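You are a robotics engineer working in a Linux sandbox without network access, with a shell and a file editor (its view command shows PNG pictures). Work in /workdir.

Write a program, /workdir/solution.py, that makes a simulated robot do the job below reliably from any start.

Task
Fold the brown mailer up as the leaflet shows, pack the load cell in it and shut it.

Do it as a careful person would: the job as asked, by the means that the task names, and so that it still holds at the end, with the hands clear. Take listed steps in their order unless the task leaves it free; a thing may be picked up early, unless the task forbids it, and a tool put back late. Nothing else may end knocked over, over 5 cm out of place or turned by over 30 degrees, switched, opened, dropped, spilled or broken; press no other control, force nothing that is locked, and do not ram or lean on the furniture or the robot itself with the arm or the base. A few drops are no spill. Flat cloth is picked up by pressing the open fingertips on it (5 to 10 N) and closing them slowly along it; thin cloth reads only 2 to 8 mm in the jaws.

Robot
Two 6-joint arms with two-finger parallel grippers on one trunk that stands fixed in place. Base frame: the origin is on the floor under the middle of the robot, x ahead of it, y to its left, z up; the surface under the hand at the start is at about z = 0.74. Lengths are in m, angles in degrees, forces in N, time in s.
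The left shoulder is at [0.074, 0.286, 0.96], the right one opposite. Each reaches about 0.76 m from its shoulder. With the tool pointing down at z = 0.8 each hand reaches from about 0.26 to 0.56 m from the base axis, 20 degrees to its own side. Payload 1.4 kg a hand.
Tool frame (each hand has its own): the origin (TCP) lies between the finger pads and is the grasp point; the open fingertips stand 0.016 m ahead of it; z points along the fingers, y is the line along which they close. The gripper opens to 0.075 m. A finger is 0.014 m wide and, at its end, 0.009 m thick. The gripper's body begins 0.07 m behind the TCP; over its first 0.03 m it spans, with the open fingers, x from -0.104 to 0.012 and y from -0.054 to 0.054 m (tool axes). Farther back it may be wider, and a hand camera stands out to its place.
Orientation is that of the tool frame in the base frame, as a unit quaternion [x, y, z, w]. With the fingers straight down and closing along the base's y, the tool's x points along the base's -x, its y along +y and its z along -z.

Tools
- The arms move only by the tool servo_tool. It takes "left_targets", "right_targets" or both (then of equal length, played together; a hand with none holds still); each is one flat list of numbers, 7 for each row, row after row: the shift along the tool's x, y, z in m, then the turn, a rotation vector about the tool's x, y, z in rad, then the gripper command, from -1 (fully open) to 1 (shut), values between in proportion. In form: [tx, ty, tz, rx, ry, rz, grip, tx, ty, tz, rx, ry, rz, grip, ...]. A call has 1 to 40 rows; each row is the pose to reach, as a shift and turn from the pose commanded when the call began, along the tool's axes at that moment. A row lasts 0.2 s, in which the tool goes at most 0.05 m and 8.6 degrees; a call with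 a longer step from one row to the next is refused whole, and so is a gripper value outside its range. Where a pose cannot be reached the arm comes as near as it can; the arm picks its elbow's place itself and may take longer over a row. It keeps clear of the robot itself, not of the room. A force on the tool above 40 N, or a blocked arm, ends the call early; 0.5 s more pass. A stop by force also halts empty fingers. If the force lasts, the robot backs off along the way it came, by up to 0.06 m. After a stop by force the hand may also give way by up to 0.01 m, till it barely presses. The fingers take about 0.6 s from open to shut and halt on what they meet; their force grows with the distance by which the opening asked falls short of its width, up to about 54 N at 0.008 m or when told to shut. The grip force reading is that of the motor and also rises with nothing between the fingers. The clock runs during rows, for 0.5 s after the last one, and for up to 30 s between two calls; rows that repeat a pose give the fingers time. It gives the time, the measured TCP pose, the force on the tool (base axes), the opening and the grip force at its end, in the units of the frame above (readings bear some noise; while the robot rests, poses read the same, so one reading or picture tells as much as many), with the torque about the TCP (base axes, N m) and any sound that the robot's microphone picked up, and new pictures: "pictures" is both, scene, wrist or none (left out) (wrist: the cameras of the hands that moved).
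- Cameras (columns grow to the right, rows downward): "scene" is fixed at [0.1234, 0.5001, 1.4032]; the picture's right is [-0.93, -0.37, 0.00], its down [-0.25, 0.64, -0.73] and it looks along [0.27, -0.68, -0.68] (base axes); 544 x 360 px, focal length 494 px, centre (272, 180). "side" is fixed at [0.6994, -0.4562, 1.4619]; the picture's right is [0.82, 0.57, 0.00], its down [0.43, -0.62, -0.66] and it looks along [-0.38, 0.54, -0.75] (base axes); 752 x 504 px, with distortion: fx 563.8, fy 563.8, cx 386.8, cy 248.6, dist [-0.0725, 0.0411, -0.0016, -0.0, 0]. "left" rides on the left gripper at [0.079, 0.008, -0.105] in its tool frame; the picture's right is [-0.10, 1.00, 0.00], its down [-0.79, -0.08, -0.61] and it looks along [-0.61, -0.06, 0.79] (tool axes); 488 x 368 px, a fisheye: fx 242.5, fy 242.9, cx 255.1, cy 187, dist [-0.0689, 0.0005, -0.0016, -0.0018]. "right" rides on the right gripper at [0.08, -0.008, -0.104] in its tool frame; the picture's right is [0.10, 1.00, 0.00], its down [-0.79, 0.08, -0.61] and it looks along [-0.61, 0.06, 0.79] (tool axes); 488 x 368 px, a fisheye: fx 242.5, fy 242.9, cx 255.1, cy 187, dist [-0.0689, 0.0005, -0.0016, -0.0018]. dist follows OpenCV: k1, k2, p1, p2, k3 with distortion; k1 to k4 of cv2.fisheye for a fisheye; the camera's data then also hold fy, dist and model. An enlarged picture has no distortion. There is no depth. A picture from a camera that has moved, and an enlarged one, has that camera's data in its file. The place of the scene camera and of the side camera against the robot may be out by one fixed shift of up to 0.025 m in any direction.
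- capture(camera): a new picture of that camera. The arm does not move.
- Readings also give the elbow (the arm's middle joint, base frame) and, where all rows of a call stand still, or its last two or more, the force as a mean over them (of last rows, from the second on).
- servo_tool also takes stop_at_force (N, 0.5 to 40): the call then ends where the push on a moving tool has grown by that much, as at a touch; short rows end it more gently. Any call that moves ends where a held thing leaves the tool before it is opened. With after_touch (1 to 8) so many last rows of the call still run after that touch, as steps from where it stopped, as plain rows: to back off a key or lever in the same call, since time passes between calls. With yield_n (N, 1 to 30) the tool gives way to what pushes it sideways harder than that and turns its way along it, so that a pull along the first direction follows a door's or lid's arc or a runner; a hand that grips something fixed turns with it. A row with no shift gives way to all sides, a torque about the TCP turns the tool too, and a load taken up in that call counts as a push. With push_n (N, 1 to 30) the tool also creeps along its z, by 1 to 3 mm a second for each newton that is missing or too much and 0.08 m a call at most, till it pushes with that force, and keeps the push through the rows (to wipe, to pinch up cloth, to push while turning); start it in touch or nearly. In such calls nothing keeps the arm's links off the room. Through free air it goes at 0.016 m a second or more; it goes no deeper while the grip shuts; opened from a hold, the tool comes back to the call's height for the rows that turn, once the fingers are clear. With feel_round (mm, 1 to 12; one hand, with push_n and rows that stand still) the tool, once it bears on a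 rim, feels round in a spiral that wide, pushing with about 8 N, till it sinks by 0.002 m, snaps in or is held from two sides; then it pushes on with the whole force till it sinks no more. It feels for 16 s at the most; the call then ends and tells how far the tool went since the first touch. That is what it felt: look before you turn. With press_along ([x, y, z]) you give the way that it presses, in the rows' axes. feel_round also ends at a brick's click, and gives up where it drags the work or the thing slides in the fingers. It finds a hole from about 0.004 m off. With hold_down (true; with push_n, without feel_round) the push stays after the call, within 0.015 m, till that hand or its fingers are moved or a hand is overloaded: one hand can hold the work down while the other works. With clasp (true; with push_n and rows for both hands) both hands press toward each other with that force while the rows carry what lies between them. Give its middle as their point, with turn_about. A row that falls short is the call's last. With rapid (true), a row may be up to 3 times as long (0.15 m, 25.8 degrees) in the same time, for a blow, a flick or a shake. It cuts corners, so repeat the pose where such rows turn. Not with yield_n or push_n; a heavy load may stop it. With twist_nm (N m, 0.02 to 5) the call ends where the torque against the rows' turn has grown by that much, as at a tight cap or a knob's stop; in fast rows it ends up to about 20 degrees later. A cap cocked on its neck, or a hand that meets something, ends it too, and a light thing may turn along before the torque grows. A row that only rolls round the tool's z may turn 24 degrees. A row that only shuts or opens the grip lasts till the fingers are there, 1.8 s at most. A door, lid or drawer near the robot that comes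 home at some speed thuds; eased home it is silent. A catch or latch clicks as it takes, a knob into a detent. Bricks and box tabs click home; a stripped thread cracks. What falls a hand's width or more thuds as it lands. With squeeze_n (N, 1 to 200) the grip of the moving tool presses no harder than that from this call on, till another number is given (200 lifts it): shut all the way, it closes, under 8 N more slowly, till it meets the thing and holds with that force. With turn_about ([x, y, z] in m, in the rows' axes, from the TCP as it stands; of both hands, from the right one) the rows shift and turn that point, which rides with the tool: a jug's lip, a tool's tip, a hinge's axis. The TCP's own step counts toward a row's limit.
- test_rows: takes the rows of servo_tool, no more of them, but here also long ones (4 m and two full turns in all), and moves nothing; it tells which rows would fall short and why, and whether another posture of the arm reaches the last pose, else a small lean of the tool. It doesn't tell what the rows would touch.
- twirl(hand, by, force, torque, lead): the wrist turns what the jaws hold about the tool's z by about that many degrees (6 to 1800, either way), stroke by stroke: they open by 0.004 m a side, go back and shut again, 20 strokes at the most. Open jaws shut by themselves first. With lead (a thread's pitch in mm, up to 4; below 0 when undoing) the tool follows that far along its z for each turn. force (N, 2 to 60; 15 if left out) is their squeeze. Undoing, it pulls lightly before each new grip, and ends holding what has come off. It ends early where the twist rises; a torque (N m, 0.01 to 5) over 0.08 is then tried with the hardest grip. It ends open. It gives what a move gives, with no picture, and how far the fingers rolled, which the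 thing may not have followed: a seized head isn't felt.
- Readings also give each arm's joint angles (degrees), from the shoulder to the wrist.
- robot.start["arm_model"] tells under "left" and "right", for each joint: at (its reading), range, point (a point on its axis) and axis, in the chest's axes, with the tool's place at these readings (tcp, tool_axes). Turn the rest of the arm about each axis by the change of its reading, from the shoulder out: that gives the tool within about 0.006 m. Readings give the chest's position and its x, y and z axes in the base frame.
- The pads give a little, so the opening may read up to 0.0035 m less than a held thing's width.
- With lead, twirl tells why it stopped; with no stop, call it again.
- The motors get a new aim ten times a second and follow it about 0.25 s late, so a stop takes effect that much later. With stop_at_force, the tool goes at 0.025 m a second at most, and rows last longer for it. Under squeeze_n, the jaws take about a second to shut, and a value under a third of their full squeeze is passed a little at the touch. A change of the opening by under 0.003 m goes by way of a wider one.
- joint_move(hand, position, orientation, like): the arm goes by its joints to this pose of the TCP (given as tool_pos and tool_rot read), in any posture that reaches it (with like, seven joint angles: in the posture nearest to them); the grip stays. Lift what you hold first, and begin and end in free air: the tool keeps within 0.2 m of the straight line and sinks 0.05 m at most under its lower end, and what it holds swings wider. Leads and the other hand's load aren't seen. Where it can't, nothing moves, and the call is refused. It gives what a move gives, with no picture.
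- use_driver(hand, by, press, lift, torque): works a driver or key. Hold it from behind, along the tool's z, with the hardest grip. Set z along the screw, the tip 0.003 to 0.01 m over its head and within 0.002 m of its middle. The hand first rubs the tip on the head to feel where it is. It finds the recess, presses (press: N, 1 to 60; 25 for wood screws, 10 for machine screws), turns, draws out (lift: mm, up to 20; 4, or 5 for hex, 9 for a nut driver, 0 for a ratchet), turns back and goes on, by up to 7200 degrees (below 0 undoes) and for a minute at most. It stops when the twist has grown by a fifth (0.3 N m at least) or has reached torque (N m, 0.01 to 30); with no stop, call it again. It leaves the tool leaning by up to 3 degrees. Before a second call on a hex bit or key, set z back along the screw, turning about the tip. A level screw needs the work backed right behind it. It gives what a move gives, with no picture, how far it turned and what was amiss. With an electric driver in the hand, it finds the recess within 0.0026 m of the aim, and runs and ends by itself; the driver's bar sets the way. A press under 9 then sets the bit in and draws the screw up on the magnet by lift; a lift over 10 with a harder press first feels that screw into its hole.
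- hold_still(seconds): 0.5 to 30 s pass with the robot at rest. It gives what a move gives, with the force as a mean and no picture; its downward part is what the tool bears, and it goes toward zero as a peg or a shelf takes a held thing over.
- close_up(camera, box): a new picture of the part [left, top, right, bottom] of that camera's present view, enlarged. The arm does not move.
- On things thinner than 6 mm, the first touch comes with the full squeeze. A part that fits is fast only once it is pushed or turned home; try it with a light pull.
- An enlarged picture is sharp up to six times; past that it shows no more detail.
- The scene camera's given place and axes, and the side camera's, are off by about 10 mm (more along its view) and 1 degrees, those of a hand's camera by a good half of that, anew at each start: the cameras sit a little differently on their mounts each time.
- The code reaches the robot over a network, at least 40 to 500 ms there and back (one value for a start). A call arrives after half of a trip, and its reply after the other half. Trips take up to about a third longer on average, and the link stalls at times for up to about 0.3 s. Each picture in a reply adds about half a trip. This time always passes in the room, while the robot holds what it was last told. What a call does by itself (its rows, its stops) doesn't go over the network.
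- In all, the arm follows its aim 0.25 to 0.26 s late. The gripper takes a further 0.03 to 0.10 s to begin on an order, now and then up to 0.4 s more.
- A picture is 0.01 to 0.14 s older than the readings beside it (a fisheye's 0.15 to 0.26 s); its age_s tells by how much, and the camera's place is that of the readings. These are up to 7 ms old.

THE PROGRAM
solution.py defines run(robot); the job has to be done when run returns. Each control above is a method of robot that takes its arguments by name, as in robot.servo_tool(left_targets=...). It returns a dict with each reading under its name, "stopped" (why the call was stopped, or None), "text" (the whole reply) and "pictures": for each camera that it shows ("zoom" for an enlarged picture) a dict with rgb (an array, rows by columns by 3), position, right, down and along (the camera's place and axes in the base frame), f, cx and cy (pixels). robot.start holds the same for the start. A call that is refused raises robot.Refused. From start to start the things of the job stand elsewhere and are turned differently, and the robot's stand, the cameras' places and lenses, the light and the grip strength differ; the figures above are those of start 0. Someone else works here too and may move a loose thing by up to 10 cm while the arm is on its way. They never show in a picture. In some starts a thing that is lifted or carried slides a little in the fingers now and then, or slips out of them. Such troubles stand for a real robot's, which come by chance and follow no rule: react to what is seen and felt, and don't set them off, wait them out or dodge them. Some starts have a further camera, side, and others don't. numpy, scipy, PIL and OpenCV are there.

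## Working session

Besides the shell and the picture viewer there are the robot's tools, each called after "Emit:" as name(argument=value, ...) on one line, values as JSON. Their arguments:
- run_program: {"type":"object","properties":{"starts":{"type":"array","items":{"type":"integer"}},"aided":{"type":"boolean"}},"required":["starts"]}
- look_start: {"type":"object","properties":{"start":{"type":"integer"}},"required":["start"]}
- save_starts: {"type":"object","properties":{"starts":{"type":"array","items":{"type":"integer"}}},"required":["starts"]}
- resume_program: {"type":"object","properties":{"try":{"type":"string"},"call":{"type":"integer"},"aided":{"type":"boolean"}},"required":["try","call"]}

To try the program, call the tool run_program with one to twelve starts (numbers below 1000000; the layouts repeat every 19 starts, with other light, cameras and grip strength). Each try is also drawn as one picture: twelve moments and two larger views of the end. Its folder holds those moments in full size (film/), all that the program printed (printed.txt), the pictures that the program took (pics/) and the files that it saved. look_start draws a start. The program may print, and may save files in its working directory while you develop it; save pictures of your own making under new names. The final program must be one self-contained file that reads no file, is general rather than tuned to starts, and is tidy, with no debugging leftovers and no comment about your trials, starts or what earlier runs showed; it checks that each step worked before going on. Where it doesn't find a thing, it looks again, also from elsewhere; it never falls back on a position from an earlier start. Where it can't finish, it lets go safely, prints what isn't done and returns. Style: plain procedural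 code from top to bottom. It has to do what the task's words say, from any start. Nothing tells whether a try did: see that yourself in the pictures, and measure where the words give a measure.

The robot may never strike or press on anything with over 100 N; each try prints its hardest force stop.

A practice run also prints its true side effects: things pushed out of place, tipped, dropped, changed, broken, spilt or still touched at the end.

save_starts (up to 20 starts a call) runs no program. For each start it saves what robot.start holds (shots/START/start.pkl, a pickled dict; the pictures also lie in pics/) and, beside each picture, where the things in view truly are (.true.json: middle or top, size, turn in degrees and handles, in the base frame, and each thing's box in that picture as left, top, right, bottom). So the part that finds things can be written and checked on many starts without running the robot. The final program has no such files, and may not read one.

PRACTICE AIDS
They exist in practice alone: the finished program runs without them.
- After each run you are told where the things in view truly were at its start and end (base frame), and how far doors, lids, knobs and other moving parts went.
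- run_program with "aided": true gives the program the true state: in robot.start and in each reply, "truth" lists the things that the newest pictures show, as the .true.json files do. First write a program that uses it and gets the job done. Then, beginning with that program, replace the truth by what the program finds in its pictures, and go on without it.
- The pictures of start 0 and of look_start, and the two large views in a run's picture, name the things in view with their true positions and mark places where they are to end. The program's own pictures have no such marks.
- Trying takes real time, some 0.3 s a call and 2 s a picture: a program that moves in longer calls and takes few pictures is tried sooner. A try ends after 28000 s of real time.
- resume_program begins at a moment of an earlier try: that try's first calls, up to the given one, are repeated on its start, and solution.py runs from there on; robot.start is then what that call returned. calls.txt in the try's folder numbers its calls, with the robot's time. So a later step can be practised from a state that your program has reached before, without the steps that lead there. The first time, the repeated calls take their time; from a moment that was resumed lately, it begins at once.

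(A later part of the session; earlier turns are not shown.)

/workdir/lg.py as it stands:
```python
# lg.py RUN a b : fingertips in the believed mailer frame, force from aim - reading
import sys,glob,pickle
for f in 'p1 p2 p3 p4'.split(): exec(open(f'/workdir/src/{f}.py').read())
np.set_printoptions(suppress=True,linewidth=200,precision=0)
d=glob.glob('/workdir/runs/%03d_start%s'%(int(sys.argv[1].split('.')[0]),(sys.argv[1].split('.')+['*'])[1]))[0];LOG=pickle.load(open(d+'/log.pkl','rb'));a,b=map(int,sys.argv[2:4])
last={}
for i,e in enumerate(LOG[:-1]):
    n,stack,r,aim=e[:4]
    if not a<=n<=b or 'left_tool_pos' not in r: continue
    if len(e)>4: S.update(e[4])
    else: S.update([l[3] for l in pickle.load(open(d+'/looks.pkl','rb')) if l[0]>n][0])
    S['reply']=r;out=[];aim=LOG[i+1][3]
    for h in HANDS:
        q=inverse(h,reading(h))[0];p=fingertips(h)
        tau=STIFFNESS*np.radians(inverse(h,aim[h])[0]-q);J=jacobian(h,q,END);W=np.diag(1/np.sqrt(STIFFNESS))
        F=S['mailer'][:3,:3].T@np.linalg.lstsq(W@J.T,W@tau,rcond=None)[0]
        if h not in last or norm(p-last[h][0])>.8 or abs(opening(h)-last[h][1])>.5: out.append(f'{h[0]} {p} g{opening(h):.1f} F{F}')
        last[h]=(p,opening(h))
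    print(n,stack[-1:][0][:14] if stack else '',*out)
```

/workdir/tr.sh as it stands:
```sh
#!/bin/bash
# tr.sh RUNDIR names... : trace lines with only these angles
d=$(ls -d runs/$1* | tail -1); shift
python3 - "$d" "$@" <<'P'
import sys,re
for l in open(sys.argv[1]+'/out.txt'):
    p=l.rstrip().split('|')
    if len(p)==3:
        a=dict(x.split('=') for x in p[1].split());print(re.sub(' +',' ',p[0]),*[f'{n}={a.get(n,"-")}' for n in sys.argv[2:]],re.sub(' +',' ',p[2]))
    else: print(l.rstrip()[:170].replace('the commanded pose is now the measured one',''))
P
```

```bash
cd /workdir; python3 lg.py 78.5 319 322 | cut -c1-70; ./tr.sh 078_start0 back lid flap wingL wingR front | awk '/== 12/,0' | cut -c1-175 | head -32; ./tr.sh 078_start12 back lid flap wingL wingR | awk '/== 12/,0' | cut -c1-150 | head -9
```

```text
319 pick_cell l [-142. -161.  249.] g74.9 F[-0. -0.  1.] r [260. 165. 
320 carry_cell r [168.  -7.  18.] g51.6 F[ 1. -1.  4.]
321 carry_cell r [-18.  19.  55.] g51.6 F[-2.  2. -4.]
322 carry_cell r [-23.  23.  54.] g51.6 F[-2.  2. -6.]
== 12 shut the lid call 315 t 800.2
  318 look l [432  43 -88] [-2.9 -2.9 -0.6] front=90/89 back=64/64 q 0.92
 321 shut_lid:1755 l[-117 82 88] g36.0  back=64 lid=- flap=- wingL=- wingR=- front=89  [435 46 741] -87.0 0
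 323 shut_lid:1755 l[-47 81 81] g36.0  back=64 lid=- flap=- wingL=- wingR=- front=89  [435 46 741] -87.0 0
 325 shut_lid:1755 l[-46 81 81] g1.9  back=63 lid=3 flap=- wingL=- wingR=- front=89  [436 45 741] -86.0 0
 327 shut_lid:1755 l[-48 83 80] g1.9  back=63 lid=3 flap=- wingL=- wingR=- front=89  [436 45 741] -86.0 0
  329 look r [433  45 -87] [-2.7 -0.2 -0.8] front=89/-99 back=64/63 q 1.00
 332 shut_lid:1755 r[124 104 82] g0.0  back=63 lid=2 flap=- wingL=- wingR=- front=-  [436 45 741] -86.0 0
 334 shut_lid:1755 r[48 79 78] g38.6  back=62 lid=3 flap=- wingL=- wingR=136 front=-  [433 45 741] -87.0 0
 336 shut_lid:1755 r[30 73 83] g20.0  back=62 lid=3 flap=- wingL=- wingR=159 front=-  [432 46 741] -87.0 0
 338 shut_lid:1755 r[40 77 84] g5.8  back=62 lid=3 flap=- wingL=- wingR=172 front=-  [431 42 741] -87.0 0
 340 shut_lid:1755 l[-41 78 81] g1.9  back=62 lid=3 flap=- wingL=- wingR=172 front=-  [431 41 741] -87.0 0
 342 shut_lid:1755 l[-41 81 82] g36.3  back=62 lid=3 flap=- wingL=- wingR=172 front=-  [434 39 741] -88.0 0
 344 shut_lid:1755 l[-149 82 136] g36.3  back=62 lid=3 flap=- wingL=- wingR=172 front=89  [434 38 742] -88.0 0
 346 shut_lid:1755 r[46 82 79] g5.3  back=60 lid=4 flap=- wingL=- wingR=172 front=89  [434 39 741] -88.0 0
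  348 look l [432  36 -89] [-2.5 -3.  -0.8] front=90/89 back=63/60 wingR=170/172 q 0.91
 351 shut_lid:1755 l[-126 108 81] g0.0  back=60 lid=4 flap=- wingL=- wingR=172 front=-  [434 39 741] -89.0 0
 353 shut_lid:1755 l[-51 85 81] g38.2  back=59 lid=5 flap=- wingL=126 wingR=172 front=-  [434 38 741] -89.0 0
 355 shut_lid:1755 l[-35 79 83] g20.6  back=59 lid=5 flap=- wingL=151 wingR=172 front=-  [434 38 741] -89.0 0
 357 shut_lid:1755 l[-40 84 81] g6.1  back=59 lid=5 flap=- wingL=172 wingR=172 front=-  [433 37 742] -88.0 0
 359 shut_lid:1755 l[-47 67 89] g51.7  back=59 lid=5 flap=- wingL=95 wingR=172 front=-  [433 37 741] -88.0 0
 361 shut_lid:1755 l[-115 68 90] g51.7  back=59 lid=5 flap=- wingL=95 wingR=172 front=-  [433 37 741] -88.0 0
 363 shut_lid:1755 l[-147 69 140] g51.7  back=59 lid=5 flap=- wingL=95 wingR=172 front=89  [433 37 741] -88.0 0
  365 look l [431  34 -89] [-2.2 -3.1 -0.9] front=89/89 back=64/59 wingL=92/95 q 0.91
 368 fold_flap:1723 l[-74 112 137] g36.4  back=59 lid=5 flap=- wingL=95 wingR=172 front=89  [433 37 741] -89.0 0
 370 fold_flap:1724 l[ -7 115 125] g36.4  back=59 lid=5 flap=- wingL=95 wingR=172 front=89  [433 37 741] -89.0 0
 372 fold_flap:1725 l[ -6 107 130] g3.9  back=57 lid=9 flap=15 wingL=95 wingR=172 front=89  [431 35 743] -87.0 1
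 374 fold_flap:1726 l[ -3 100 129] g2.1  back=57 lid=17 flap=64 wingL=95 wingR=172 front=-  [431 31 751] -83.0 8
 376 fold_flap:1727 l[ 2 107 134] g2.3  back=57 lid=10 flap=31 wingL=95 wingR=172 front=89  [438 34 746] -87.0 4
 378 fold_flap:1729 l[ -6 108 129] g36.3  back=57 lid=8 flap=21 wingL=95 wingR=172 front=89  [439 34 742] -90.0 0
 380 fold_flap:1730 l[-37 100 183] g36.3  back=57 lid=8 flap=21 wingL=95 wingR=172 front=89  [439 34 741] -90.0 0
  382 look l [437  31 -90] [-2.1 -3.1  0. ] front=87/89 back=62/57 flap=35/21 q 0.89
== 12 shut the lid call 319 t 700.7
  322 look l [442  75 -88] [-2.2  3.9  0.7] front=88/88 back=64/64 q 0.97
 325 shut_lid:1755 l[-115 81 88] g36.0  back=64 lid=- flap=- wingL=- wingR=-  [444 71 741] -89.0 0
 327 shut_lid:1755 l[-47 84 79] g36.0  back=64 lid=- flap=- wingL=- wingR=-  [444 71 741] -89.0 0
 329 shut_lid:1755 l[-46 81 77] g2.2  back=63 lid=3 flap=- wingL=- wingR=-  [449 68 742] -87.0 1
 331 shut_lid:1755 l[-46 80 73] g2.2  back=63 lid=4 flap=- wingL=- wingR=-  [448 66 741] -87.0 0
  333 look r [445  72 -86] [-3.1  5.8  1.4] front=89/88 back=63/63 q 0.96
 336 shut_lid:1755 r[126 104 82] g0.0  back=62 lid=4 flap=- wingL=- wingR=-  [448 66 741] -87.0 0
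 338 shut_lid:1755 r[49 79 77] g38.4  back=62 lid=4 flap=- wingL=- wingR=132  [445 67 741] -87.0 0
```

```bash
cd /workdir; ls; wc -l src/*.py; cat src/p4.py
```

```text
ang.py
b.sh
dev
dryall.sh
last.sh
lg.py
mk.py
pics
runs
sheet.py
shots
solution.py
src
src_073
start0
tools_rect.py
tr.sh
  116 src/harness.py
  292 src/p1.py
  255 src/p2.py
  449 src/p3.py
  858 src/p4.py
 1970 total
# ---------------------------------------------------------------- making room

def outline_on_table(frame):
    places, _, owners = COARSE_RIM
    points = place_points(placed_panels(frame, S['angles']), places, owners)
    return points[points[:, 2] < TABLE + 70, :2]


def kept_clear(frame):
    """The nearest pose at which the mailer lies on the table, clear of the leaflet, the tape and the cell."""
    area, frame = S['area'], frame.copy()
    for _ in range(40):
        outline = outline_on_table(frame)
        push = np.array([min(area['far'] - 15 - outline[:, 0].max(), 0),
                         max(area['tape'] - 20 - outline[:, 1].min(), 0)], float)
        push += [max(area['near'] + 70 - frame[0, 3], 0), min(area['left'] - 70 - frame[1, 3], 0)]
        push += unit(frame[:2, 3] - S['cell']) * max(55 - norm(outline - S['cell'], axis=1).min(), 0)
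        if norm(push) < 1:
            break
        frame[:2, 3] += unit(push) * min(norm(push), 10)
    return frame


def bench():
    """Where the mailer is folded: within reach of both hands, with room for the right one beside it."""
    area = S['area']
    return on_table(415, max(area['tape'] + 260, 40), -89)


def cell_key(place, turn, gap, frame=FLOOR_PLAN):
    return key(place, turn, (0, 0, 2), gap, frame=frame)


def cell_turns(hand, end, headings):
    """The hand's turns for picking the cell up and for setting it down: alike in lean, so that it stays level."""
    start = np.r_[S['cell'], 23]

    def option(place, choices, by):
        turns = [lean(heading, heading, by) for heading in choices]
        rooms = [min(room_for(hand, [cell_key(place + up, turn, 75) for up in (0 * Z, 100 * Z)]), 15)
                 for turn in turns]
        return max(rooms), turns[np.argmax(rooms)]

    around = towards_shoulder(hand, start) + np.array([0, 25, -25, 50, -50, 80, -80])
    plans = [(option(start, around, by), option(end, headings, by)) for by in (35, 25, 45, 15, 52, 5)]
    (_, pick), (_, drop) = max(plans, key=lambda plan: min(plan[0][0], plan[1][0]))
    return pick, drop


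def pick_cell(hand, end, headings):
    """Grip the cell, after a last look from just above it; gives that key and the turn for setting it down."""
    for _ in range(4):
        pick, drop = cell_turns(hand, end, headings)
        k = cell_key([*S['cell'], 23], pick, 75)
        travel(hand, vary(k, 100 * Z), squeeze_n=200)
        move(hand, vary(k, 42 * Z), hold=2)
        if cell_seen_near(glance(hand), S['cell'], 14, least=0.35):
            k = cell_key([*S['cell'], 23], pick, 75)
            move(hand, vary(k, 35 * Z), k, step=12, hold=1)
            move(hand, vary(k, gap=0), hold=2, squeeze_n=30)
            if 46 < opening(hand) < 66:
                return vary(k, gap=0), drop
            move(hand, k, hold=2, squeeze_n=200)
        move(hand, vary(k, 100 * Z))
        look_for_cell(hand)
    raise Trouble('the load cell was missed')


def carry_cell(hand, route, headings):
    """Take the cell along these places of its foot; at the last one, the hand leans to one of the headings."""
    route = np.array(route) + 23 * Z
    k, drop = pick_cell(hand, route[-1], headings)
    down, swing = cell_key(route[-1], drop, 0), spin_of(drop @ k['turn'].T)
    crossing = [vary(k, u * (route[0] - k['place']) + (1 - u) * 20 * Z, turn=spin(u * swing) @ k['turn'])
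                for u in np.linspace(0, 1, 6)]
    for keys in (crossing, [vary(down, place=place) for place in route[1:-1]] + [vary(down, 12 * Z)], [down]):
        move(hand, *keys, step=20 if keys is crossing else 14, hold=1)
        S['cell'] = apply(tool_pose(hand), down['point'])[:2]
        if opening(hand) < 46:
            raise Trouble('the load cell slipped out')
    down = vary(down, gap=min(opening(hand) + 12, 75))
    move(hand, down, hold=1, squeeze_n=200)
    move(hand, backed(down, 30, 25), backed(down, 40, 70), step=15)


def set_cell_aside():
    """Stand the cell in the far corner by the tape, unless it is out of the way already."""
    park('left')
    look_for_cell('right')
    area, (x, y) = S['area'], S['cell']
    corner = np.array([min(area['far'] - 70, 600), area['tape']])
    if x < corner[0] - 25 or y > corner[1] + 25:
        outline = outline_on_table(S['mailer'])
        spots = [corner + shift for shift in ((0, 0), (0, -20), (-20, -20), (0, -40), (-30, -40))]
        spot = max(spots, key=lambda spot: min(norm(outline - spot, axis=1).min(), 45))
        carry_cell('right', [(*spot, 20), (*spot, 0)], towards_shoulder('right', spot) + np.array([0, 25, -25]))
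        look_for_cell('right')
    park('right')


# ---------------------------------------------------------------- the front wall

def heel_key(x, y, camera, by, gap, push, span=None):
    """The rear finger on the card at (x, y), and the hand rolled back about it."""
    turn = lean(camera, 90, by)
    point = (0, np.sign(turn[1, 1]) * ((span or gap) / 2 + 7.5), END[2])
    return key((x, y, CARD), turn, point, gap, push)


def lever_plan(frame):
    """The hand, its place along the front wall and its camera's side with most room to lever the wall up."""
    def room(hand, x, camera):
        keys = [heel_key(x, y, camera, by, 62, -20 * Z) for y, by in ((-30, -3), (-44, 30), (-12, 26))]
        return room_for(hand, [vary(k, frame=frame) for k in keys + [eased(keys[0], 70 * Z)]])

    return max((min(room(*plan), 30), plan) for plan in product(HANDS, (22, -22), (0, 180)))


def slide_within_reach():
    """Drag the flat blank with the closed fingertips towards a place where its front wall can be worked."""
    frames = [kept_clear(pose([x, y, 0]) @ S['mailer']) for x in range(-140, 141, 20) for y in range(-120, 121, 40)]
    goal = max(frames, key=lambda frame: lever_plan(frame)[0] - norm(frame[:3, 3] - S['mailer'][:3, 3]) / 25)
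    way = S['mailer'][:3, :3].T @ (goal[:3, 3] - S['mailer'][:3, 3])
    way *= min(1.4, 130 / max(norm(way), 1))

    def stroke(hand, camera, by):
        home = towards_shoulder(hand, S['mailer'][:3, 3]) - planar(S['mailer'])[2]
        turn = lean(home + camera, home, by)
        k = key((0, 35, CARD), turn, tip(turn, -Z))
        return [vary(k, 70 * Z), k, vary(k, way)]

    hand, camera, by = max(product(HANDS, (0, 60, -60, 100, -100), (10, -10, 25)),
                           key=lambda plan: min(room_for(plan[0], stroke(*plan)), 25))
    above, start, end = stroke(hand, camera, by)
    park(OTHER[hand])
    travel(hand, above)
    move(hand, vary(start, 8 * Z))
    move(hand, start, vary(start, push=-5 * Z), step=8, hold=1)
    push = 2 * unit(way) - 5 * Z
    move(hand, vary(start, push=push), vary(end, push=push), step=15, hold=1)
    here = vary(end, place=fingertips(hand, end['point']) * [1, 1, 0] + CARD * Z)
    move(hand, here, vary(here, 70 * Z), step=20)
    S['mailer'] = S['mailer'] @ pose(0.7 * way)
    look(hand, 25)


def wedge_edge(hand, x, camera, gaps):
    """Squeeze the flat front wall's edge against a finger on its crease, and roll back to lift it."""
    turn = lean(camera, 90, -3.2)
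    inwards = np.sign(turn[1, 1])
    k = key((x, -48, 1.9), turn, (0, 19 * inwards, END[2]), 62)
    travel(hand, vary(k, 60 * Z))
    move(hand, vary(k, 8 * Z), hold=1)
    move(hand, k, vary(k, push=-22 * Z), step=8, hold=1)
    move(hand, vary(k, push=-22 * Z, gap=gaps[0]), hold=1, squeeze_n=20)
    edge = fingertips(hand, (0, -inwards * opening(hand) / 2, END[2]))[1]
    keys = [heel_key(x, edge + max(gap, 42) + 7.5, camera, by, gap, (0, 1, by / 9 - 22), max(gap, 42))
            for by, gap in zip((0, 4, 9, 15, 22, 28, 34, 40), gaps[1:] + gaps[-1:] * 4)]
    keys = keys[:5] + [k for k in keys[5:] if leeway(hand, k) > 3]
    move(hand, *keys, hold=1)
    k = vary(keys[-1], push=-4 * Z, gap=opening(hand) + 12)
    move(hand, k, eased(k, (0, -4, 10)), squeeze_n=200)
    move(hand, eased(k, (0, -4, 40), turn=lean(camera, 90, 20)), eased(k, (0, 10, 70), turn=lean(camera, 90, 8)))
    expect(12, front=15)


def lever_wall(hand, x, camera):
    """With one finger on the base and the other behind the raised edge, roll back and close."""
    def edge(angle):
        return on_panel('front', 0, -92.4, {'front': angle})[0]

    now = S['angles']['front']
    heel, height = edge(now)[1] + 75.5, edge(now)[2] - CARD
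    keys = [heel_key(x, heel, camera, 0, 74, -16 * Z)]
    for angle in np.arange(now, 113, 6):
        _, y, z = edge(angle) - [0, heel, CARD]
        by = azimuth([-y, z]) - np.degrees(np.arcsin(height / np.hypot(y, z)))
        k = heel_key(x, heel, camera, by, np.sqrt(y * y + z * z - height ** 2) - 9.5, -16 * Z)
        if by > 42 or by > 15 and leeway(hand, k) < 3:
            break
        keys.append(k)
        bent, rolled = angle, by
    travel(hand, eased(keys[0], 75 * Z))
    move(hand, eased(keys[0], 45 * Z), hold=1)
    move(hand, eased(keys[0], 7 * Z), step=12)
    move(hand, eased(keys[0]), keys[0], step=8)
    move(hand, *keys[1:], hold=2, squeeze_n=20)
    k = heel_key(x, heel, camera, rolled, 74, -4 * Z)
    move(hand, vary(keys[-1], push=-6 * Z), k, eased(k, 4 * Z), squeeze_n=200)
    move(hand, eased(k, (0, -4, 35), turn=lean(camera, 90, rolled / 2)), eased(k, 80 * Z, turn=lean(camera, 90, 0)))
    expect(14, front=0.5 * bent)


def raise_front_wall():
    """Lever the front wall up until it stays steep enough to be pinched from above."""
    wedges = [(50, 47, 44, 41, 39), (46, 46, 42, 39, 39), (44, 44, 44, 40, 40)]
    looker, wanted = None, 8
    for _ in range(18):
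        if looker and S['angles']['front'] > 42:
            return
        room, (hand, x, camera) = lever_plan(S['mailer'])
        if room < wanted and looker:
            slide_within_reach()
            looker, wanted = 'either', max(wanted - 2, 0)
        elif looker != hand:
            park(OTHER[hand])
            look(hand)
            looker = hand
        elif S['angles']['front'] < 8:
            wedge_edge(hand, x, camera, wedges[0])
            wedges.append(wedges.pop(0))
            look(hand)
        else:
            lever_wall(hand, x, camera)
            look(hand)
    raise Trouble('the front wall does not come up')


# ---------------------------------------------------------------- holding the mailer by its front wall

def wall_key(grasp, angle, gap=0, force=0, facing=None):
    """Fingers astride the front wall at (x, y) of the blank, tilted along it; facing turns the hand alone."""
    x, y, tilt, side = grasp
    frame = panel_frames({'front': angle if facing is None else facing})['front']
    along, across = frame[:3, :3] @ rz(90 + tilt)[:, 0], side * frame[:3, 2]
    return key(on_panel('front', x, y, {'front': angle}, -CARD / 2)[0],
               np.stack([np.cross(across, along), across, along], 1), END, gap, -force * Z)


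def grip_wall(hand, grasp, facing):
    now = S['angles']['front']
    k = wall_key(grasp, now, 30 + 0.5 * max(facing - now - 15, 0), facing=facing)
    travel(hand, backed(k, 50, 50))
    move(hand, backed(k, 30, 10), hold=1)
    move(hand, k, step=8, hold=1)
    pinch_shut(hand, k, 'front wall')


def carry_plan(goal):
    """The hand and grasp that take the mailer farthest towards the goal, and the keys of that way."""
    start, now = planar(S['mailer']), S['angles']['front']
    change = planar(goal) - start
    short = wrap(change[2])
    grasps = [(x, -66, 0, side) for x in (22, -22) for side in (1, -1)]
    grasps += [(s * x, y, s * tilt, -s) for x, y, tilt in ((28, -72, 25), (31, -80, 45)) for s in (1, -1)]
    best = (-np.inf, None)
    for turn in [short] + [short - 360 * np.sign(short)] * int(abs(short) > 140):
        frames = [kept_clear(on_table(*start + u * np.r_[change[:2], turn])) for u in np.linspace(0, 1, 13)]
        for hand, grasp in product(HANDS, grasps):
            facings = [a for a in now + np.array([10, 20, 30, 40]) if room_for(
                hand, [backed(wall_key(grasp, now, 40, facing=a), *off) for off in ((0, 0), (50, 50))]) > 8]
            keys = []
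            for frame in frames if facings else []:
                options = (vary(wall_key(grasp, a, force=1), frame=frame) for a in (88, 78, 98, 68))
                k = next((k for k in options if room_for(hand, [k, backed(k, 60)]) > 8), None)
                if k is None:
                    break
                keys.append(k)
            if keys:
                left = (13 - len(keys)) / 12
                score = -(abs(turn) + norm(change[:2])) * left - 0.1 * (abs(grasp[2]) + facings[0] + abs(turn))
                if score > best[0]:
                    best = (score, (hand, grasp, facings[0], keys))
    if best[1] is None:
        raise Trouble('no hand reaches the front wall')
    return best[1]


def carry_to(goal):
    """Slide the mailer to this pose by its front wall, taking a new grip where a wrist runs out of turn."""
    looker, goal = None, kept_clear(goal)
    for _ in range(8):
        error = planar(goal) - planar(S['mailer'])
        if norm(error[:2]) < 22 and abs(wrap(error[2])) < 7:
            return
        hand, grasp, facing, keys = carry_plan(goal)
        if hand != looker:
            park(OTHER[hand])
            look(hand)
            looker = hand
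            continue
        rest = S['angles']['front']
        grip_wall(hand, grasp, facing)
        move(hand, wall_key(grasp, facing, force=2), *keys, step=20, turn=6, hold=1)
        S['mailer'] = keys[-1]['frame']
        options = (wall_key(grasp, a) for a in rest + np.array([5, 15, 25]))
        k = next((k for k in options if room_for(hand, [k, backed(k, 60)]) > 8), eased(keys[-1]))
        move(hand, k, turn=5)
        k = vary(k, -5 * Y, gap=44)
        move(hand, k, step=2, squeeze_n=200)
        move(hand, backed(k, 60))
        expect(8, front=max(rest, 53))
        look(hand, 14)
    raise Trouble('the mailer does not come to its place')


def side_grasp(hand, y=-80):
    return 31 * SIDE[hand], y, 48 * SIDE[hand], -SIDE[hand]


def let_go(hand):
    if hand in S['holds']:
        k = eased(S['holds'].pop(hand))
        move(hand, k, hold=1)
        k = vary(k, gap=22)
        move(hand, k, squeeze_n=200)
        move(hand, backed(k, 25), backed(k, 50, 40), backed(k, 70, 90))
        if not S['holds'] and S['angles']['outerL'] < 70:
            expect(12, front=62)


def hold_front(hand, y=-80):
    """Have this hand, leaning to its own side, hold the front wall upright; the other one lets go of it."""
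    if hand not in S['holds']:
        if not S['holds']:
            park(OTHER[hand])
        look(hand)
        grasp = side_grasp(hand, y)
        grip_wall(hand, grasp, min(max(S['angles']['front'] + 6, 65), 90))
        let_go(OTHER[hand])
        S['holds'][hand] = wall_key(grasp, 90, force=3)
        if S['clicked'] and S['angles']['front'] < 80:
< truncated lines 347-527 >
...* np.interp(angle, [30, 90], [112, 92]), -6, {name: angle}, off)
        return key(place, turn, (0, s * np.sign(turn[0, 1]) * 36, END[2]), 72)

    now = max(S['angles'][name], 30)
    travel(hand, vary(at(now, 8), (s * 45, 0, 90)))
    move(hand, vary(at(now, 8), (s * 35, 0, 5)), at(now, 8), hold=1)
    move(hand, *[at(angle) for angle in np.linspace(now, 90, 4)], step=8, hold=1)


def doubt_side(hand):
    """From here on, a side wall that is let go may be found in any of its states."""
    expect(6, **side_state(hand, 50, 52, 65))
    suspect(side_state(hand, 0, 0, 0), side_state(hand, 45, 3, 2), side_state(hand, 90, 82, 98))


def tuck_side(hand):
    """Roll the inner wall over the ears and down into the tray, between the fingers."""
    if S['angles']['inner' + TAG[hand]] > 30:
        gather_side(hand)
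        keys = roll_keys(hand)[7:]
    else:
        keys = lift_side(hand)[4:]
    move(hand, *keys, step=8, hold=1)
    move(hand, side_key(hand, 28, 46, 76, 2, -3, 13, 32), side_key(hand, 15, 42, 76, 2, -1, 13, 35),
         side_key(hand, 5, 38, 76, 1), step=8, turn=4, hold=2)


def seat_tab(hand):
    """Squeeze the inner wall against the outer one, and rock them inwards till the tab clicks into the base."""
    s = SIDE[hand]
    move(hand, side_key(hand, 0, 13, 76, z=16), step=4, hold=1)
    move(hand, side_key(hand, 0, 0, 69.7, z=16), hold=1, squeeze_n=10)
    if not 6 < opening(hand) < 16:
        raise Trouble(f'the {hand} inner wall did not come down')
    place = fingertips(hand) * [0, 1, 1] + s * 69.7 * X

    def rocked(by, force):
        return key(place, side_turn(hand, -by, 38), END, 0, -force * Z)

    for by, force in ((0, 5), (7, 5), (10, 5), (13, 5), (16, 5), (0, 8), (8, 8), (12, 8), (16, 8)):
        if not S['clicked']:
            move(hand, rocked(by, force), step=10, turn=2, hold=2, squeeze_n=12)
    move(hand, rocked(0, 3), turn=3, hold=2)


def leave_side(hand):
    k = side_key(hand, 0, 26, 82.7) if S['clicked'] else side_key(hand, 20, 60, 95)
    move(hand, k, step=8, hold=1, squeeze_n=200)
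    move(hand, vary(k, (0, -10, 50)), step=15)
    move(hand, vary(k, (SIDE[hand] * 40, -30, 110)))


def right_back_wall():
    """Nudge the lid from behind, so that the back wall's ears come to lie level in the side walls."""
    start, *keys = (touch('flap', -5, 205, {'back': angle}, flap_turn(15), off) for angle, off in (
        (S['angles']['back'], 25), (88, 0), (96, 0), (104, 0)))
    travel('left', vary(start, (-15, 0, 45)))
    move('left', start, *keys, step=12, hold=3)
    move('left', *keys[::-1], start, step=8)
    move('left', vary(start, (-15, 0, 45)))
    expect(8, back=83)


def side_is_locked(hand):
    return S['angles']['outer' + TAG[hand]] > 75 and S['angles']['inner' + TAG[hand]] > 85


def close_side(hand):
    hold_front(OTHER[hand], -80 if hand == 'left' else -83)
    look(hand)
    if hand == 'left' and S['angles']['back'] < 83 and not side_is_locked(hand):
        right_back_wall()
        look(hand, 5)
    for _ in range(3):
        if side_is_locked(hand):
            return
        S['clicked'] = False
        try:
            tuck_side(hand)
            seat_tab(hand)
            leave_side(hand)
        finally:
            doubt_side(hand)
        expect(8, back=S['angles']['back'])
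        look(hand, 5)
    if not side_is_locked(hand):
        raise Trouble(f'the {hand} inner wall did not lock')


# ---------------------------------------------------------------- packing

def cell_is_packed():
    view = look('right')
    return cell_seen_near(view, apply(S['mailer'], 4 * Y)[:2], 40, CARD)


def pack_cell():
    """Stand the cell in the middle of the tray."""
    let_go('left')
    park('left')
    if not cell_is_packed():
        look_for_cell('right')
        route = apply(S['mailer'], [(165, -10, 20), (135, -10, 68), (0, -2, 68), (0, 4, 55), (0, 4, CARD)])
        carry_cell('right', route - TABLE * Z, planar(S['mailer'])[2] + np.array([-90, -75, -60, -45, -30]))
        if not cell_is_packed():
            raise Trouble('the load cell is not in the tray')


# ---------------------------------------------------------------- the lid

def crease(name, angles, along):
    """A point on a lid panel's crease, the way the unbent panel points from it, and the way it folds."""
    frame = panel_frames({**angles, name: 0})[name]
    _, point, axis, _ = PANELS[name]
    return apply(frame, point + along * abs(axis)), frame[:3, :3] @ np.cross(Z, axis), frame[:3, 2]


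def wing_turn(hand, angles):
    """Fingers pointing in at a wing and closing across the lid, the hand raised a little along the lid."""
    _, out, fold = crease('wing' + TAG[hand], angles, 0)
    up, tilt = np.cross(out, fold), 38 if hand == 'left' else 16
    up *= np.sign(up[2])
    along, down = -out * cos(tilt) - up * sin(tilt), out * sin(tilt) - up * cos(tilt)
    return np.stack([down, np.cross(along, down), along], 1)


def curl_key(name, angles, along, turn, radius, angle, gap, force=0, off=0):
    """The leading finger behind a wing or the flap that is bent this far."""
    point, out, fold = crease(name, angles, along)
    way = cos(angle) * fold - sin(angle) * out
    place = point + radius * (cos(angle) * out + sin(angle) * fold) - (CARD / 2 + off) * way
    return key(place, turn, tip(turn, way, gap, fold), gap, force * way)


def clamp_key(hand, angles, gap, depth=30, off=0):
    """Fingers astride the lid and its doubled wing, the rear one that far behind the lid."""
    turn = wing_turn(hand, angles)
    point, out, fold = crease('wing' + TAG[hand], angles, 134)
    return key(point - depth * out - (CARD / 2 + off) * fold, turn,
               (0, -np.sign(turn[:, 1] @ fold) * gap / 2, END[2]), gap)


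def fold_wing(hand, squeeze):
    """Curl a wing right over and squeeze it flat on the lid; gives the key at which it is held so."""
    s, name, angles = SIDE[hand], 'wing' + TAG[hand], dict(S['angles'])
    turn = wing_turn(hand, angles)
    start = curl_key(name, angles, 136, turn, 30, 0, 0, off=12)
    travel(hand, vary(start, (s * 55, 0, 50)))
    move(hand, vary(start, (s * 30, 0, 5)), hold=1)
    move(hand, start, *[curl_key(name, angles, 136, turn, 30, *stage) for stage in (
        (10, 0, 1), (30, 10, 2.5), (50, 30, 3), (70, 44, 3), (90, 44, 3), (110, 42, 3), (130, 38, 3))],
        step=8, hold=1)
    move(hand, vary(clamp_key(hand, angles, 20), push=-2 * s * X), step=8, hold=1)
    k = clamp_key(hand, angles, 0, 15, -CARD)
    move(hand, clamp_key(hand, angles, 12, 15), k, step=6, hold=2, squeeze_n=squeeze)
    expect(3, **{name: 170})
    if not 3 < opening(hand) < 9:
        expect(40, **{name: 50})
        raise Trouble(f'the {hand} wing did not fold')
    return k


def leave_wing(hand, k):
    fold = k['turn'][:, 1] * np.sign(-k['turn'][1, 1])
    k = eased(k, (26 - 4 - CARD) * fold, gap=52)
    move(hand, k, hold=1, squeeze_n=200)
    move(hand, vary(k, SIDE[hand] * 70 * X), step=12)
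    move(hand, vary(k, (SIDE[hand] * 100, 0, 50)))
    expect(30, **{'wing' + TAG[hand]: 97})


def flap_turn(forwards):
    return rx(forwards) @ lean(180, 180, 30)


def flap_key(angles, angle, gap=0):
    """The left hand's fingers astride the tuck flap, close to its crease."""
    turn = rx(angles['back'] + angles['lid'] + angle - 90) @ lean(180, 180, 38)
    return key(on_panel('flap', -5, 187.6, {**angles, 'flap': angle}, -CARD / 2)[0], turn, END, gap)


def vee_key(angles, forwards, radius, force):
    """The front finger on the bent flap and the rear one on the lid, so that the flap cannot spring back."""
    turn, bend = flap_turn(forwards), angles['flap']
    point, out, fold = crease('flap', angles, -5)
    way = cos(bend) * fold - sin(bend) * out
    side, rear, front = np.sign(turn[:, 1] @ fold), tip(turn, fold) * X, tip(turn, way) * X
    place = point + radius * (cos(bend) * out + sin(bend) * fold) - CARD / 2 * way + turn @ (rear - front)
    gap = (place - point + CARD / 2 * fold) @ fold / abs(turn[:, 1] @ fold)
    return key(place - side * gap * turn[:, 1], turn, rear + [0, -side * gap / 2, END[2]], gap, force * fold)


def fold_wings():
    """Fold both wings while the other hand steadies the lid; the right hand stays on its wing."""
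    park('right')
    look('left')
    point, out, _ = crease('wingL', S['angles'], 130)
    steady = key(point - 18 * out, wing_turn('left', S['angles']), END, 36)
    travel('left', vary(steady, (-100, 0, 60)))
    move('left', vary(steady, (-70, 0, 10)), hold=1)
    move('left', steady, step=10, hold=1)
    pinch_shut('left', steady, 'lid')
    move('left', vary(steady, gap=0, push=-5 * Z))
    look('right', 5)
    clamp = fold_wing('right', 50)
    move('left', vary(steady, gap=0), hold=1)
    move('left', steady, squeeze_n=200)
    move('left', vary(steady, (-85, 0, 10)), vary(steady, (-110, 0, 60)), step=15)
    move('right', vary(clamp, push=np.array([0, 1, -7])))
    look('left', 5)
    leave_wing('left', fold_wing('left', 15))
    look('left', 5)
    if S['angles']['wingL'] < 75:
        raise Trouble('the left wing does not stay in')
    return clamp


def fold_flap(clamp):
    """Break the flap's crease with the wrist, curl it over, and keep it so between the left hand's fingers."""
    angles = dict(S['angles'])
    now = max(angles['flap'], 0)
    if now < 15:
        k = flap_key(angles, now, 36)
        travel('left', vary(k, (-110, 0, 25)))
        move('left', vary(k, (-70, 0, 12)), hold=1)
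        move('left', k, step=10, hold=1)
        pinch_shut('left', k, 'tuck flap', 50)
        move('left', *[flap_key(angles, angle) for angle in (30, 45, 60, 75)], turn=4, hold=3)
        move('left', flap_key(angles, 55), flap_key(angles, 40), turn=5, hold=1)
        k = flap_key(angles, 40, 36)
        move('left', k, squeeze_n=200)
        move('left', backed(k, 50), backed(k, 50, 20), step=15)
        expect(14, flap=25)
        look('left', 5)
        angles, now = dict(S['angles']), S['angles']['flap']
        if now < 10:
            raise Trouble('the tuck flap did not bend')

    def curled(angle, gap, force, forwards, off=0):
        return curl_key('flap', angles, -5, flap_turn(forwards), 34, angle, gap, force, off)

    start = curled(now, 0, 0, 20, 12)
    travel('left', vary(start, 45 * Z))
    move('left', start, step=15, hold=1)
    for stage in ((now + 8, 10, 3, 20), (55, 30, 5.5, 15), (70, 44, 6, 10), (90, 44, 6, 8), (105, 42, 6, 5)):
        if stage[0] > now:
            k = curled(*stage)
            move_both({'left': k, 'right': vary(clamp, push=np.array([0, -0.6 * k['push'][1], -7]))},
                      step=10, hold=1)
    move_both({'left': vee_key({**angles, 'flap': 108}, 0, 26, 0), 'right': vary(clamp, push=-7 * Z)},
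              step=8, turn=4, hold=2, squeeze_n=30)
    expect(30, flap=60)


def shut_lid():
    """Fold the wings and the flap, swing the lid down so that they enter the tray, and press it home."""
    clamp = fold_wings()
    fold_flap(clamp)
    move('right', eased(clamp), hold=1)
    leave_wing('right', clamp)
    park('right')
    back = S['angles']['back']
    for rise, lid, flap, forwards, radius, force in (
            (0, 20, 112, 0, 26, 2), (0.2, 35, 113, 0, 26, 2.5), (0.6, 48, 112, 5, 26, 3), (1, 60, 107, 15, 22, 3.5),
            (1, 70, 103, 15, 20, 3.5)):
        angles = {'back': back + rise * (90 - back), 'lid': lid, 'flap': flap}
        move('left', vee_key(angles, forwards, radius, force), step=8, turn=4, hold=1)

    def pressed(lid, forwards, gap, force):
        return touch('lid', -5, 152, {'back': 90, 'lid': lid}, flap_turn(forwards), 0, force, gap, Y)

    move('left', pressed(72, 5, 50, 3.5), pressed(72, 0, 60, 3.5), step=8, turn=4, hold=1, squeeze_n=200)
    move('left', pressed(82, 0, 60, 4), pressed(90, 0, 60, 5), pressed(90, 0, 60, 10), step=6, hold=3)
    k = pressed(90, 0, 60, 0)
    move('left', k, vary(k, 15 * Z), vary(k, (-30, 0, 70)), step=10)
    expect(8, front=82, back=88, wingL=95, wingR=95, flap=88)
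    expect(25, lid=92)
    look('left')
    if S['angles']['back'] + S['angles']['lid'] < 172:
        raise Trouble('the lid does not stay shut')


def square_front():
    """With one finger holding the lid down, draw the front wall upright with the other."""
    turn = flap_turn(12)

    def astride(gap, push):
        return key((-28, 2, 48.5), turn, tip(turn, -Z) * X + [0, np.sign(turn[1, 1]) * gap / 2, END[2]], gap, push)

    look('left')
    k = astride(72, (0, 0, 0))
    travel('left', vary(k, 70 * Z))
    move('left', vary(k, 25 * Z), hold=1)
    move('left', k, astride(72, (0, 0, -8)), step=8, hold=1)
    for gap in (56, 50, 46, 42):
        move('left', astride(gap, (0, 2, -8)), hold=1, squeeze_n=14)
    wait(5)
    move('left', astride(66, (0, 0, -6)), hold=1, squeeze_n=200)
    k = astride(66, (0, 0, 0))
    move('left', k, vary(k, 15 * Z), vary(k, (-30, 0, 70)), step=10)
    expect(8, front=88, back=90, lid=92)
    look('left')
    if S['angles']['front'] < 83 or S['angles']['back'] + S['angles']['lid'] < 174:
        raise Trouble('the box is not square and shut')


# ---------------------------------------------------------------- the job

STEPS = (
    ('find the blank', survey),
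    ('calibrate the arms', calibrate),
    ('set the load cell aside', set_cell_aside),
    ('raise the front wall', raise_front_wall),
    ('raise the back wall', raise_back_wall),
    ('turn the mailer to face the robot', lambda: carry_to(bench())),
    ('fold the left ears in', lambda: fold_ears('left')),
    ('fold the right ears in', lambda: fold_ears('right')),
    ('raise the right side wall', raise_right_side),
    ('roll the left side wall over', lambda: close_side('left')),
    ('roll the right side wall over', lambda: close_side('right')),
    ('pack the load cell', pack_cell),
    ('shut the lid', shut_lid),
    ('square the front wall', square_front))


def begin(robot):
    pictures = robot.start['pictures']
    S.clear()
    S.update(robot=robot, reply=robot.start, clicked=False, holds={})
    S.update(mailer=None, angles=dict.fromkeys(PANELS, 0), unsure={}, maybe=())
    S['aim'] = {hand: reading(hand) for hand in HANDS}
    S['gap'] = {hand: opening(hand) for hand in HANDS}
    S['offsets'] = {hand: np.zeros(6) for hand in HANDS}
    S['gains'] = {hand: white_balance(pictures[hand]) for hand in HANDS}
    S['mounts'] = S['stated mounts'] = {hand: inv(reading(hand)) @ stated_camera(pictures[hand]) for hand in HANDS}


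def attempt(name, step):
    for _ in range(4):
        try:
            step()
            return True
        except Trouble as trouble:
            print(f'Trying to {name}: {trouble}.')
            stand_back()
    return False


def run(robot):
    begin(robot)
    for index, (name, step) in enumerate(STEPS):
        if not attempt(name, step):
            print('Not done: ' + '; '.join(name for name, _ in STEPS[index:]) + '.')
            return
    stand_back()
    print('The mailer is folded, packed and shut.')
```

```bash
cd /workdir; sed -n 340,535p src/p4.py
```

```text
    move('right', wall_key(grasp, rest), vary(wall_key(grasp, 30), 18 * Z),
         vary(wall_key(grasp, min(rest - 22, 30)), 36 * Z), turn=4, hold=2)
    move('left', key((0, 192, 14), under), step=20, hold=1)
    k = wall_key(grasp, rest - 8)
    move('right', vary(k, 10 * Z), k, step=8, turn=4, hold=1)
    k = vary(k, gap=30)
    move('right', k, hold=1, squeeze_n=200)
    move('right', backed(k, 40), backed(k, 55, 25), hold=1)


def crease_back_wall():
    """While the right hand pins the base, swing the lid over and press the wall well beyond upright."""
    turn, start = lean(180, -90, 40), S['angles']['back']
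    press = key((0, -22, CARD), turn, tip(turn, -Z), 0, -20 * Z)
    if start < 15:
        get_under_lid()
    else:
        travel('left', behind_lid(215, start - 8))
        move('left', behind_lid(190, start - 12), behind_lid(149, start - 12))
    travel('right', eased(press, (0, -10, 90)))
    move('right', eased(press, 25 * Z), hold=1)
    move('right', eased(press), press, step=8, hold=1)
    swing = [behind_lid(150.5 - angle / 8, angle) for angle in (12, 25, 40, 55, 70, 85, 100, 112) if angle > start - 12]
    down = [behind_lid(*spot) for spot in ((139, 100), (140, 85), (138, 70), (120, 66), (90, 63), (60, 58), (42, 54))]
    over = [touch('back', 0, 86, {'back': angle}, lean(180, 90, by), force=force) for angle, by, force in
            ((70, 60, 2), (85, 55, 3), (100, 50, 3.5), (110, 45, 4), (120, 40, 4), (128, 35, 4))]
    flat = [vary(touch('back', 0, 86, {'back': angle}, lean(180, 90, by)), push=np.array([0, -1, -7]))
            for angle, by in ((128, 35), (141, 30))]
    move('left', *swing, step=15, hold=1)
    move('left', *down, *over, flat[0], step=15, hold=1)
    move('right', eased(press), backed(press, 110), vary(backed(press, 110), -80 * Y), step=20)
    move('left', flat[1], step=6, hold=1)
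    wait(5)
    move('left', *[eased(k) for k in (over + flat)[::-1]], backed(over[0], 110), step=15)
    park('left')
    expect(10, front=S['angles']['front'], lid=2)
    expect(28, back=80)


def raise_back_wall():
    for _ in range(4):
        if S['angles']['back'] < 45:
            carry_to(on_table(415, np.clip(S['area']['tape'] + 140, 0, 60), 5))
            park('left')
            look('right')
        crease_back_wall()
        look('right')
        if S['angles']['back'] > 76:
            return
    raise Trouble('the back wall does not stay up')


# ---------------------------------------------------------------- ears and side walls

def side_lean(hand, camera, towards, by):
    """As lean, with the azimuths meant for the right hand and mirrored for the left."""
    return lean(camera, towards, by) if SIDE[hand] > 0 else lean(180 - camera, 180 - towards, by)


def fold_ear(hand, wall):
    s, name = SIDE[hand], wall + 'ear' + TAG[hand]

    def at(angle, off=0, force=0):
        if wall == 'front':
            y, turn = -63, side_lean(hand, -20, -20, 46)
        else:
            y, turn = 68, side_lean(hand, np.interp(angle, [0, 50], [-75, -100]),
                                    np.interp(angle, [10, 60], [0, -60]), 52)
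        return touch(name, s * 99, y, {**S['angles'], name: angle}, turn, off, force)

    start = at(0, 12 if wall == 'front' else 18)
    keys = [at(angle, force=1.5) for angle in np.linspace(10, 155, 9)]
    travel(hand, vary(start, (s * 50, 0, 80)))
    move(hand, vary(start, (s * 30, 0, 8)), start)
    move(hand, *keys, step=12, hold=6)
    move(hand, *[eased(k) for k in keys[:2:-2]], eased(keys[3], (s * 40, 0, 40)), eased(keys[3], (s * 50, 0, 80)))
    expect(34, **{name: 82})


def fold_ears(hand):
    hold_front(OTHER[hand])
    look(hand)
    for _ in range(3):
        walls = [wall for wall in ('back', 'front') if S['angles'][wall + 'ear' + TAG[hand]] < 60]
        if not walls:
            return
        for wall in walls:
            fold_ear(hand, wall)
        look(hand, 5)
    raise Trouble(f'the {hand} ears do not stay in')


def side_turn(hand, outwards, forwards):
    """Fingers closing across the side wall, the hand leant outwards and to the front."""
    return rx(forwards) @ ry(SIDE[hand] * outwards) @ lean(-90, 0, 0)


def side_names(hand):
    return [name + TAG[hand] for name in ('outer', 'top', 'inner')]


def roll_keys(hand):
    """The inner finger takes the side flap up and over; the outer one comes to lie behind the outer wall."""
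    s, keys = SIDE[hand], []
    for *bends, outwards, gap, force in (
            (15, 3, 2, 55, 0, 1), (35, 5, 3, 55, 0, 1), (55, 6, 4, 50, 0, 1), (75, 8, 5, 45, 0, 1),
            (90, 12, 8, 40, 10, 2), (90, 35, 10, 40, 30, 3), (90, 60, 10, 40, 45, 3),
            (90, 85, 10, 40, None, 3), (90, 100, 12, 38, None, 4)):
        angles, turn = dict(zip(side_names(hand), bends)), side_turn(hand, outwards, 30 * min(1, bends[0] / 75))
        place, way = on_panel('inner' + TAG[hand], s * 162, -6, angles)
        if gap is None:
            gap = (74.6 - s * place[0]) / cos(outwards) - abs(tip(turn, way, 0, -s * X)[1])
        keys.append(key(place, turn, tip(turn, way, gap, -s * X), gap, force * way))
    return keys


def side_state(hand, *bends):
    return dict(zip(side_names(hand), bends))


def lift_side(hand):
    """Bring the side flap upright; to get under a flat one, the holding hand tips the mailer."""
    s, other, keys = SIDE[hand], OTHER[hand], roll_keys(hand)
    held, turn, outer = S['holds'][other], keys[0]['turn'], S['angles']['outer' + TAG[hand]]
    if outer < 20:
        k = key((s * 207, -8, 7), turn, tip(turn, -Z))
        travel(hand, vary(k, (s * 10, 0, 90)))
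        move(hand, k)
        pivot, tilt = -s * 73.2 * X, ry(-s * 12)
        move(other, eased(held), eased(held, frame=held['frame'] @ pose(pivot - tilt @ pivot + 4 * Z, tilt)), hold=2)
        move(hand, vary(k, (-s * 44, 0, 2)), hold=1)
        move_both({other: held, hand: keys[0]}, step=10, turn=4)
    else:
        k = touch('inner' + TAG[hand], s * 162, -6, S['angles'], keys[1]['turn'], 14)
        travel(hand, vary(k, (s * 40, 0, 90)))
        move(hand, vary(k, (s * 40, 0, 10)), k)
    move(hand, *keys[1 + (outer > 30) + (outer > 55):4], step=15, hold=1)
    return keys


def raise_right_side():
    hold_front('left')
    look('right')
    keys = lift_side('right')
    move('right', keys[4], hold=2)
    move('right', eased(keys[3]), eased(keys[2]), backed(keys[2], 40), backed(keys[2], 40, 70))
    expect(18, outerR=42)
    look('right', 5)
    if S['angles']['outerR'] < 22:
        raise Trouble('the right side wall does not come up')


def side_key(hand, outwards, gap, x, force=0, y=1, z=14, forwards=38):
    """Fingers astride the side wall, the outer one at x."""
    s, turn = SIDE[hand], side_turn(hand, outwards, forwards)
    return key((s * x, y, z), turn, (0, s * np.sign(turn[0, 1]) * gap / 2, END[2]), gap, -force * Z)


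def gather_side(hand):
    """With the outer finger, bring up a side wall that has been rolled over before and has sprung back."""
    s, name, turn = SIDE[hand], 'outer' + TAG[hand], side_turn(hand, 40, 30)

    def at(angle, off=0):
        place, _ = on_panel(name, s * np.interp(angle, [30, 90], [112, 92]), -6, {name: angle}, off)
        return key(place, turn, (0, s * np.sign(turn[0, 1]) * 36, END[2]), 72)

    now = max(S['angles'][name], 30)
    travel(hand, vary(at(now, 8), (s * 45, 0, 90)))
    move(hand, vary(at(now, 8), (s * 35, 0, 5)), at(now, 8), hold=1)
    move(hand, *[at(angle) for angle in np.linspace(now, 90, 4)], step=8, hold=1)


def doubt_side(hand):
    """From here on, a side wall that is let go may be found in any of its states."""
    expect(6, **side_state(hand, 50, 52, 65))
    suspect(side_state(hand, 0, 0, 0), side_state(hand, 45, 3, 2), side_state(hand, 90, 82, 98))


def tuck_side(hand):
    """Roll the inner wall over the ears and down into the tray, between the fingers."""
    if S['angles']['inner' + TAG[hand]] > 30:
        gather_side(hand)
        keys = roll_keys(hand)[7:]
    else:
        keys = lift_side(hand)[4:]
    move(hand, *keys, step=8, hold=1)
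    move(hand, side_key(hand, 28, 46, 76, 2, -3, 13, 32), side_key(hand, 15, 42, 76, 2, -1, 13, 35),
         side_key(hand, 5, 38, 76, 1), step=8, turn=4, hold=2)


def seat_tab(hand):
    """Squeeze the inner wall against the outer one, and rock them inwards till the tab clicks into the base."""
    s = SIDE[hand]
    move(hand, side_key(hand, 0, 13, 76, z=16), step=4, hold=1)
    move(hand, side_key(hand, 0, 0, 69.7, z=16), hold=1, squeeze_n=10)
    if not 6 < opening(hand) < 16:
```

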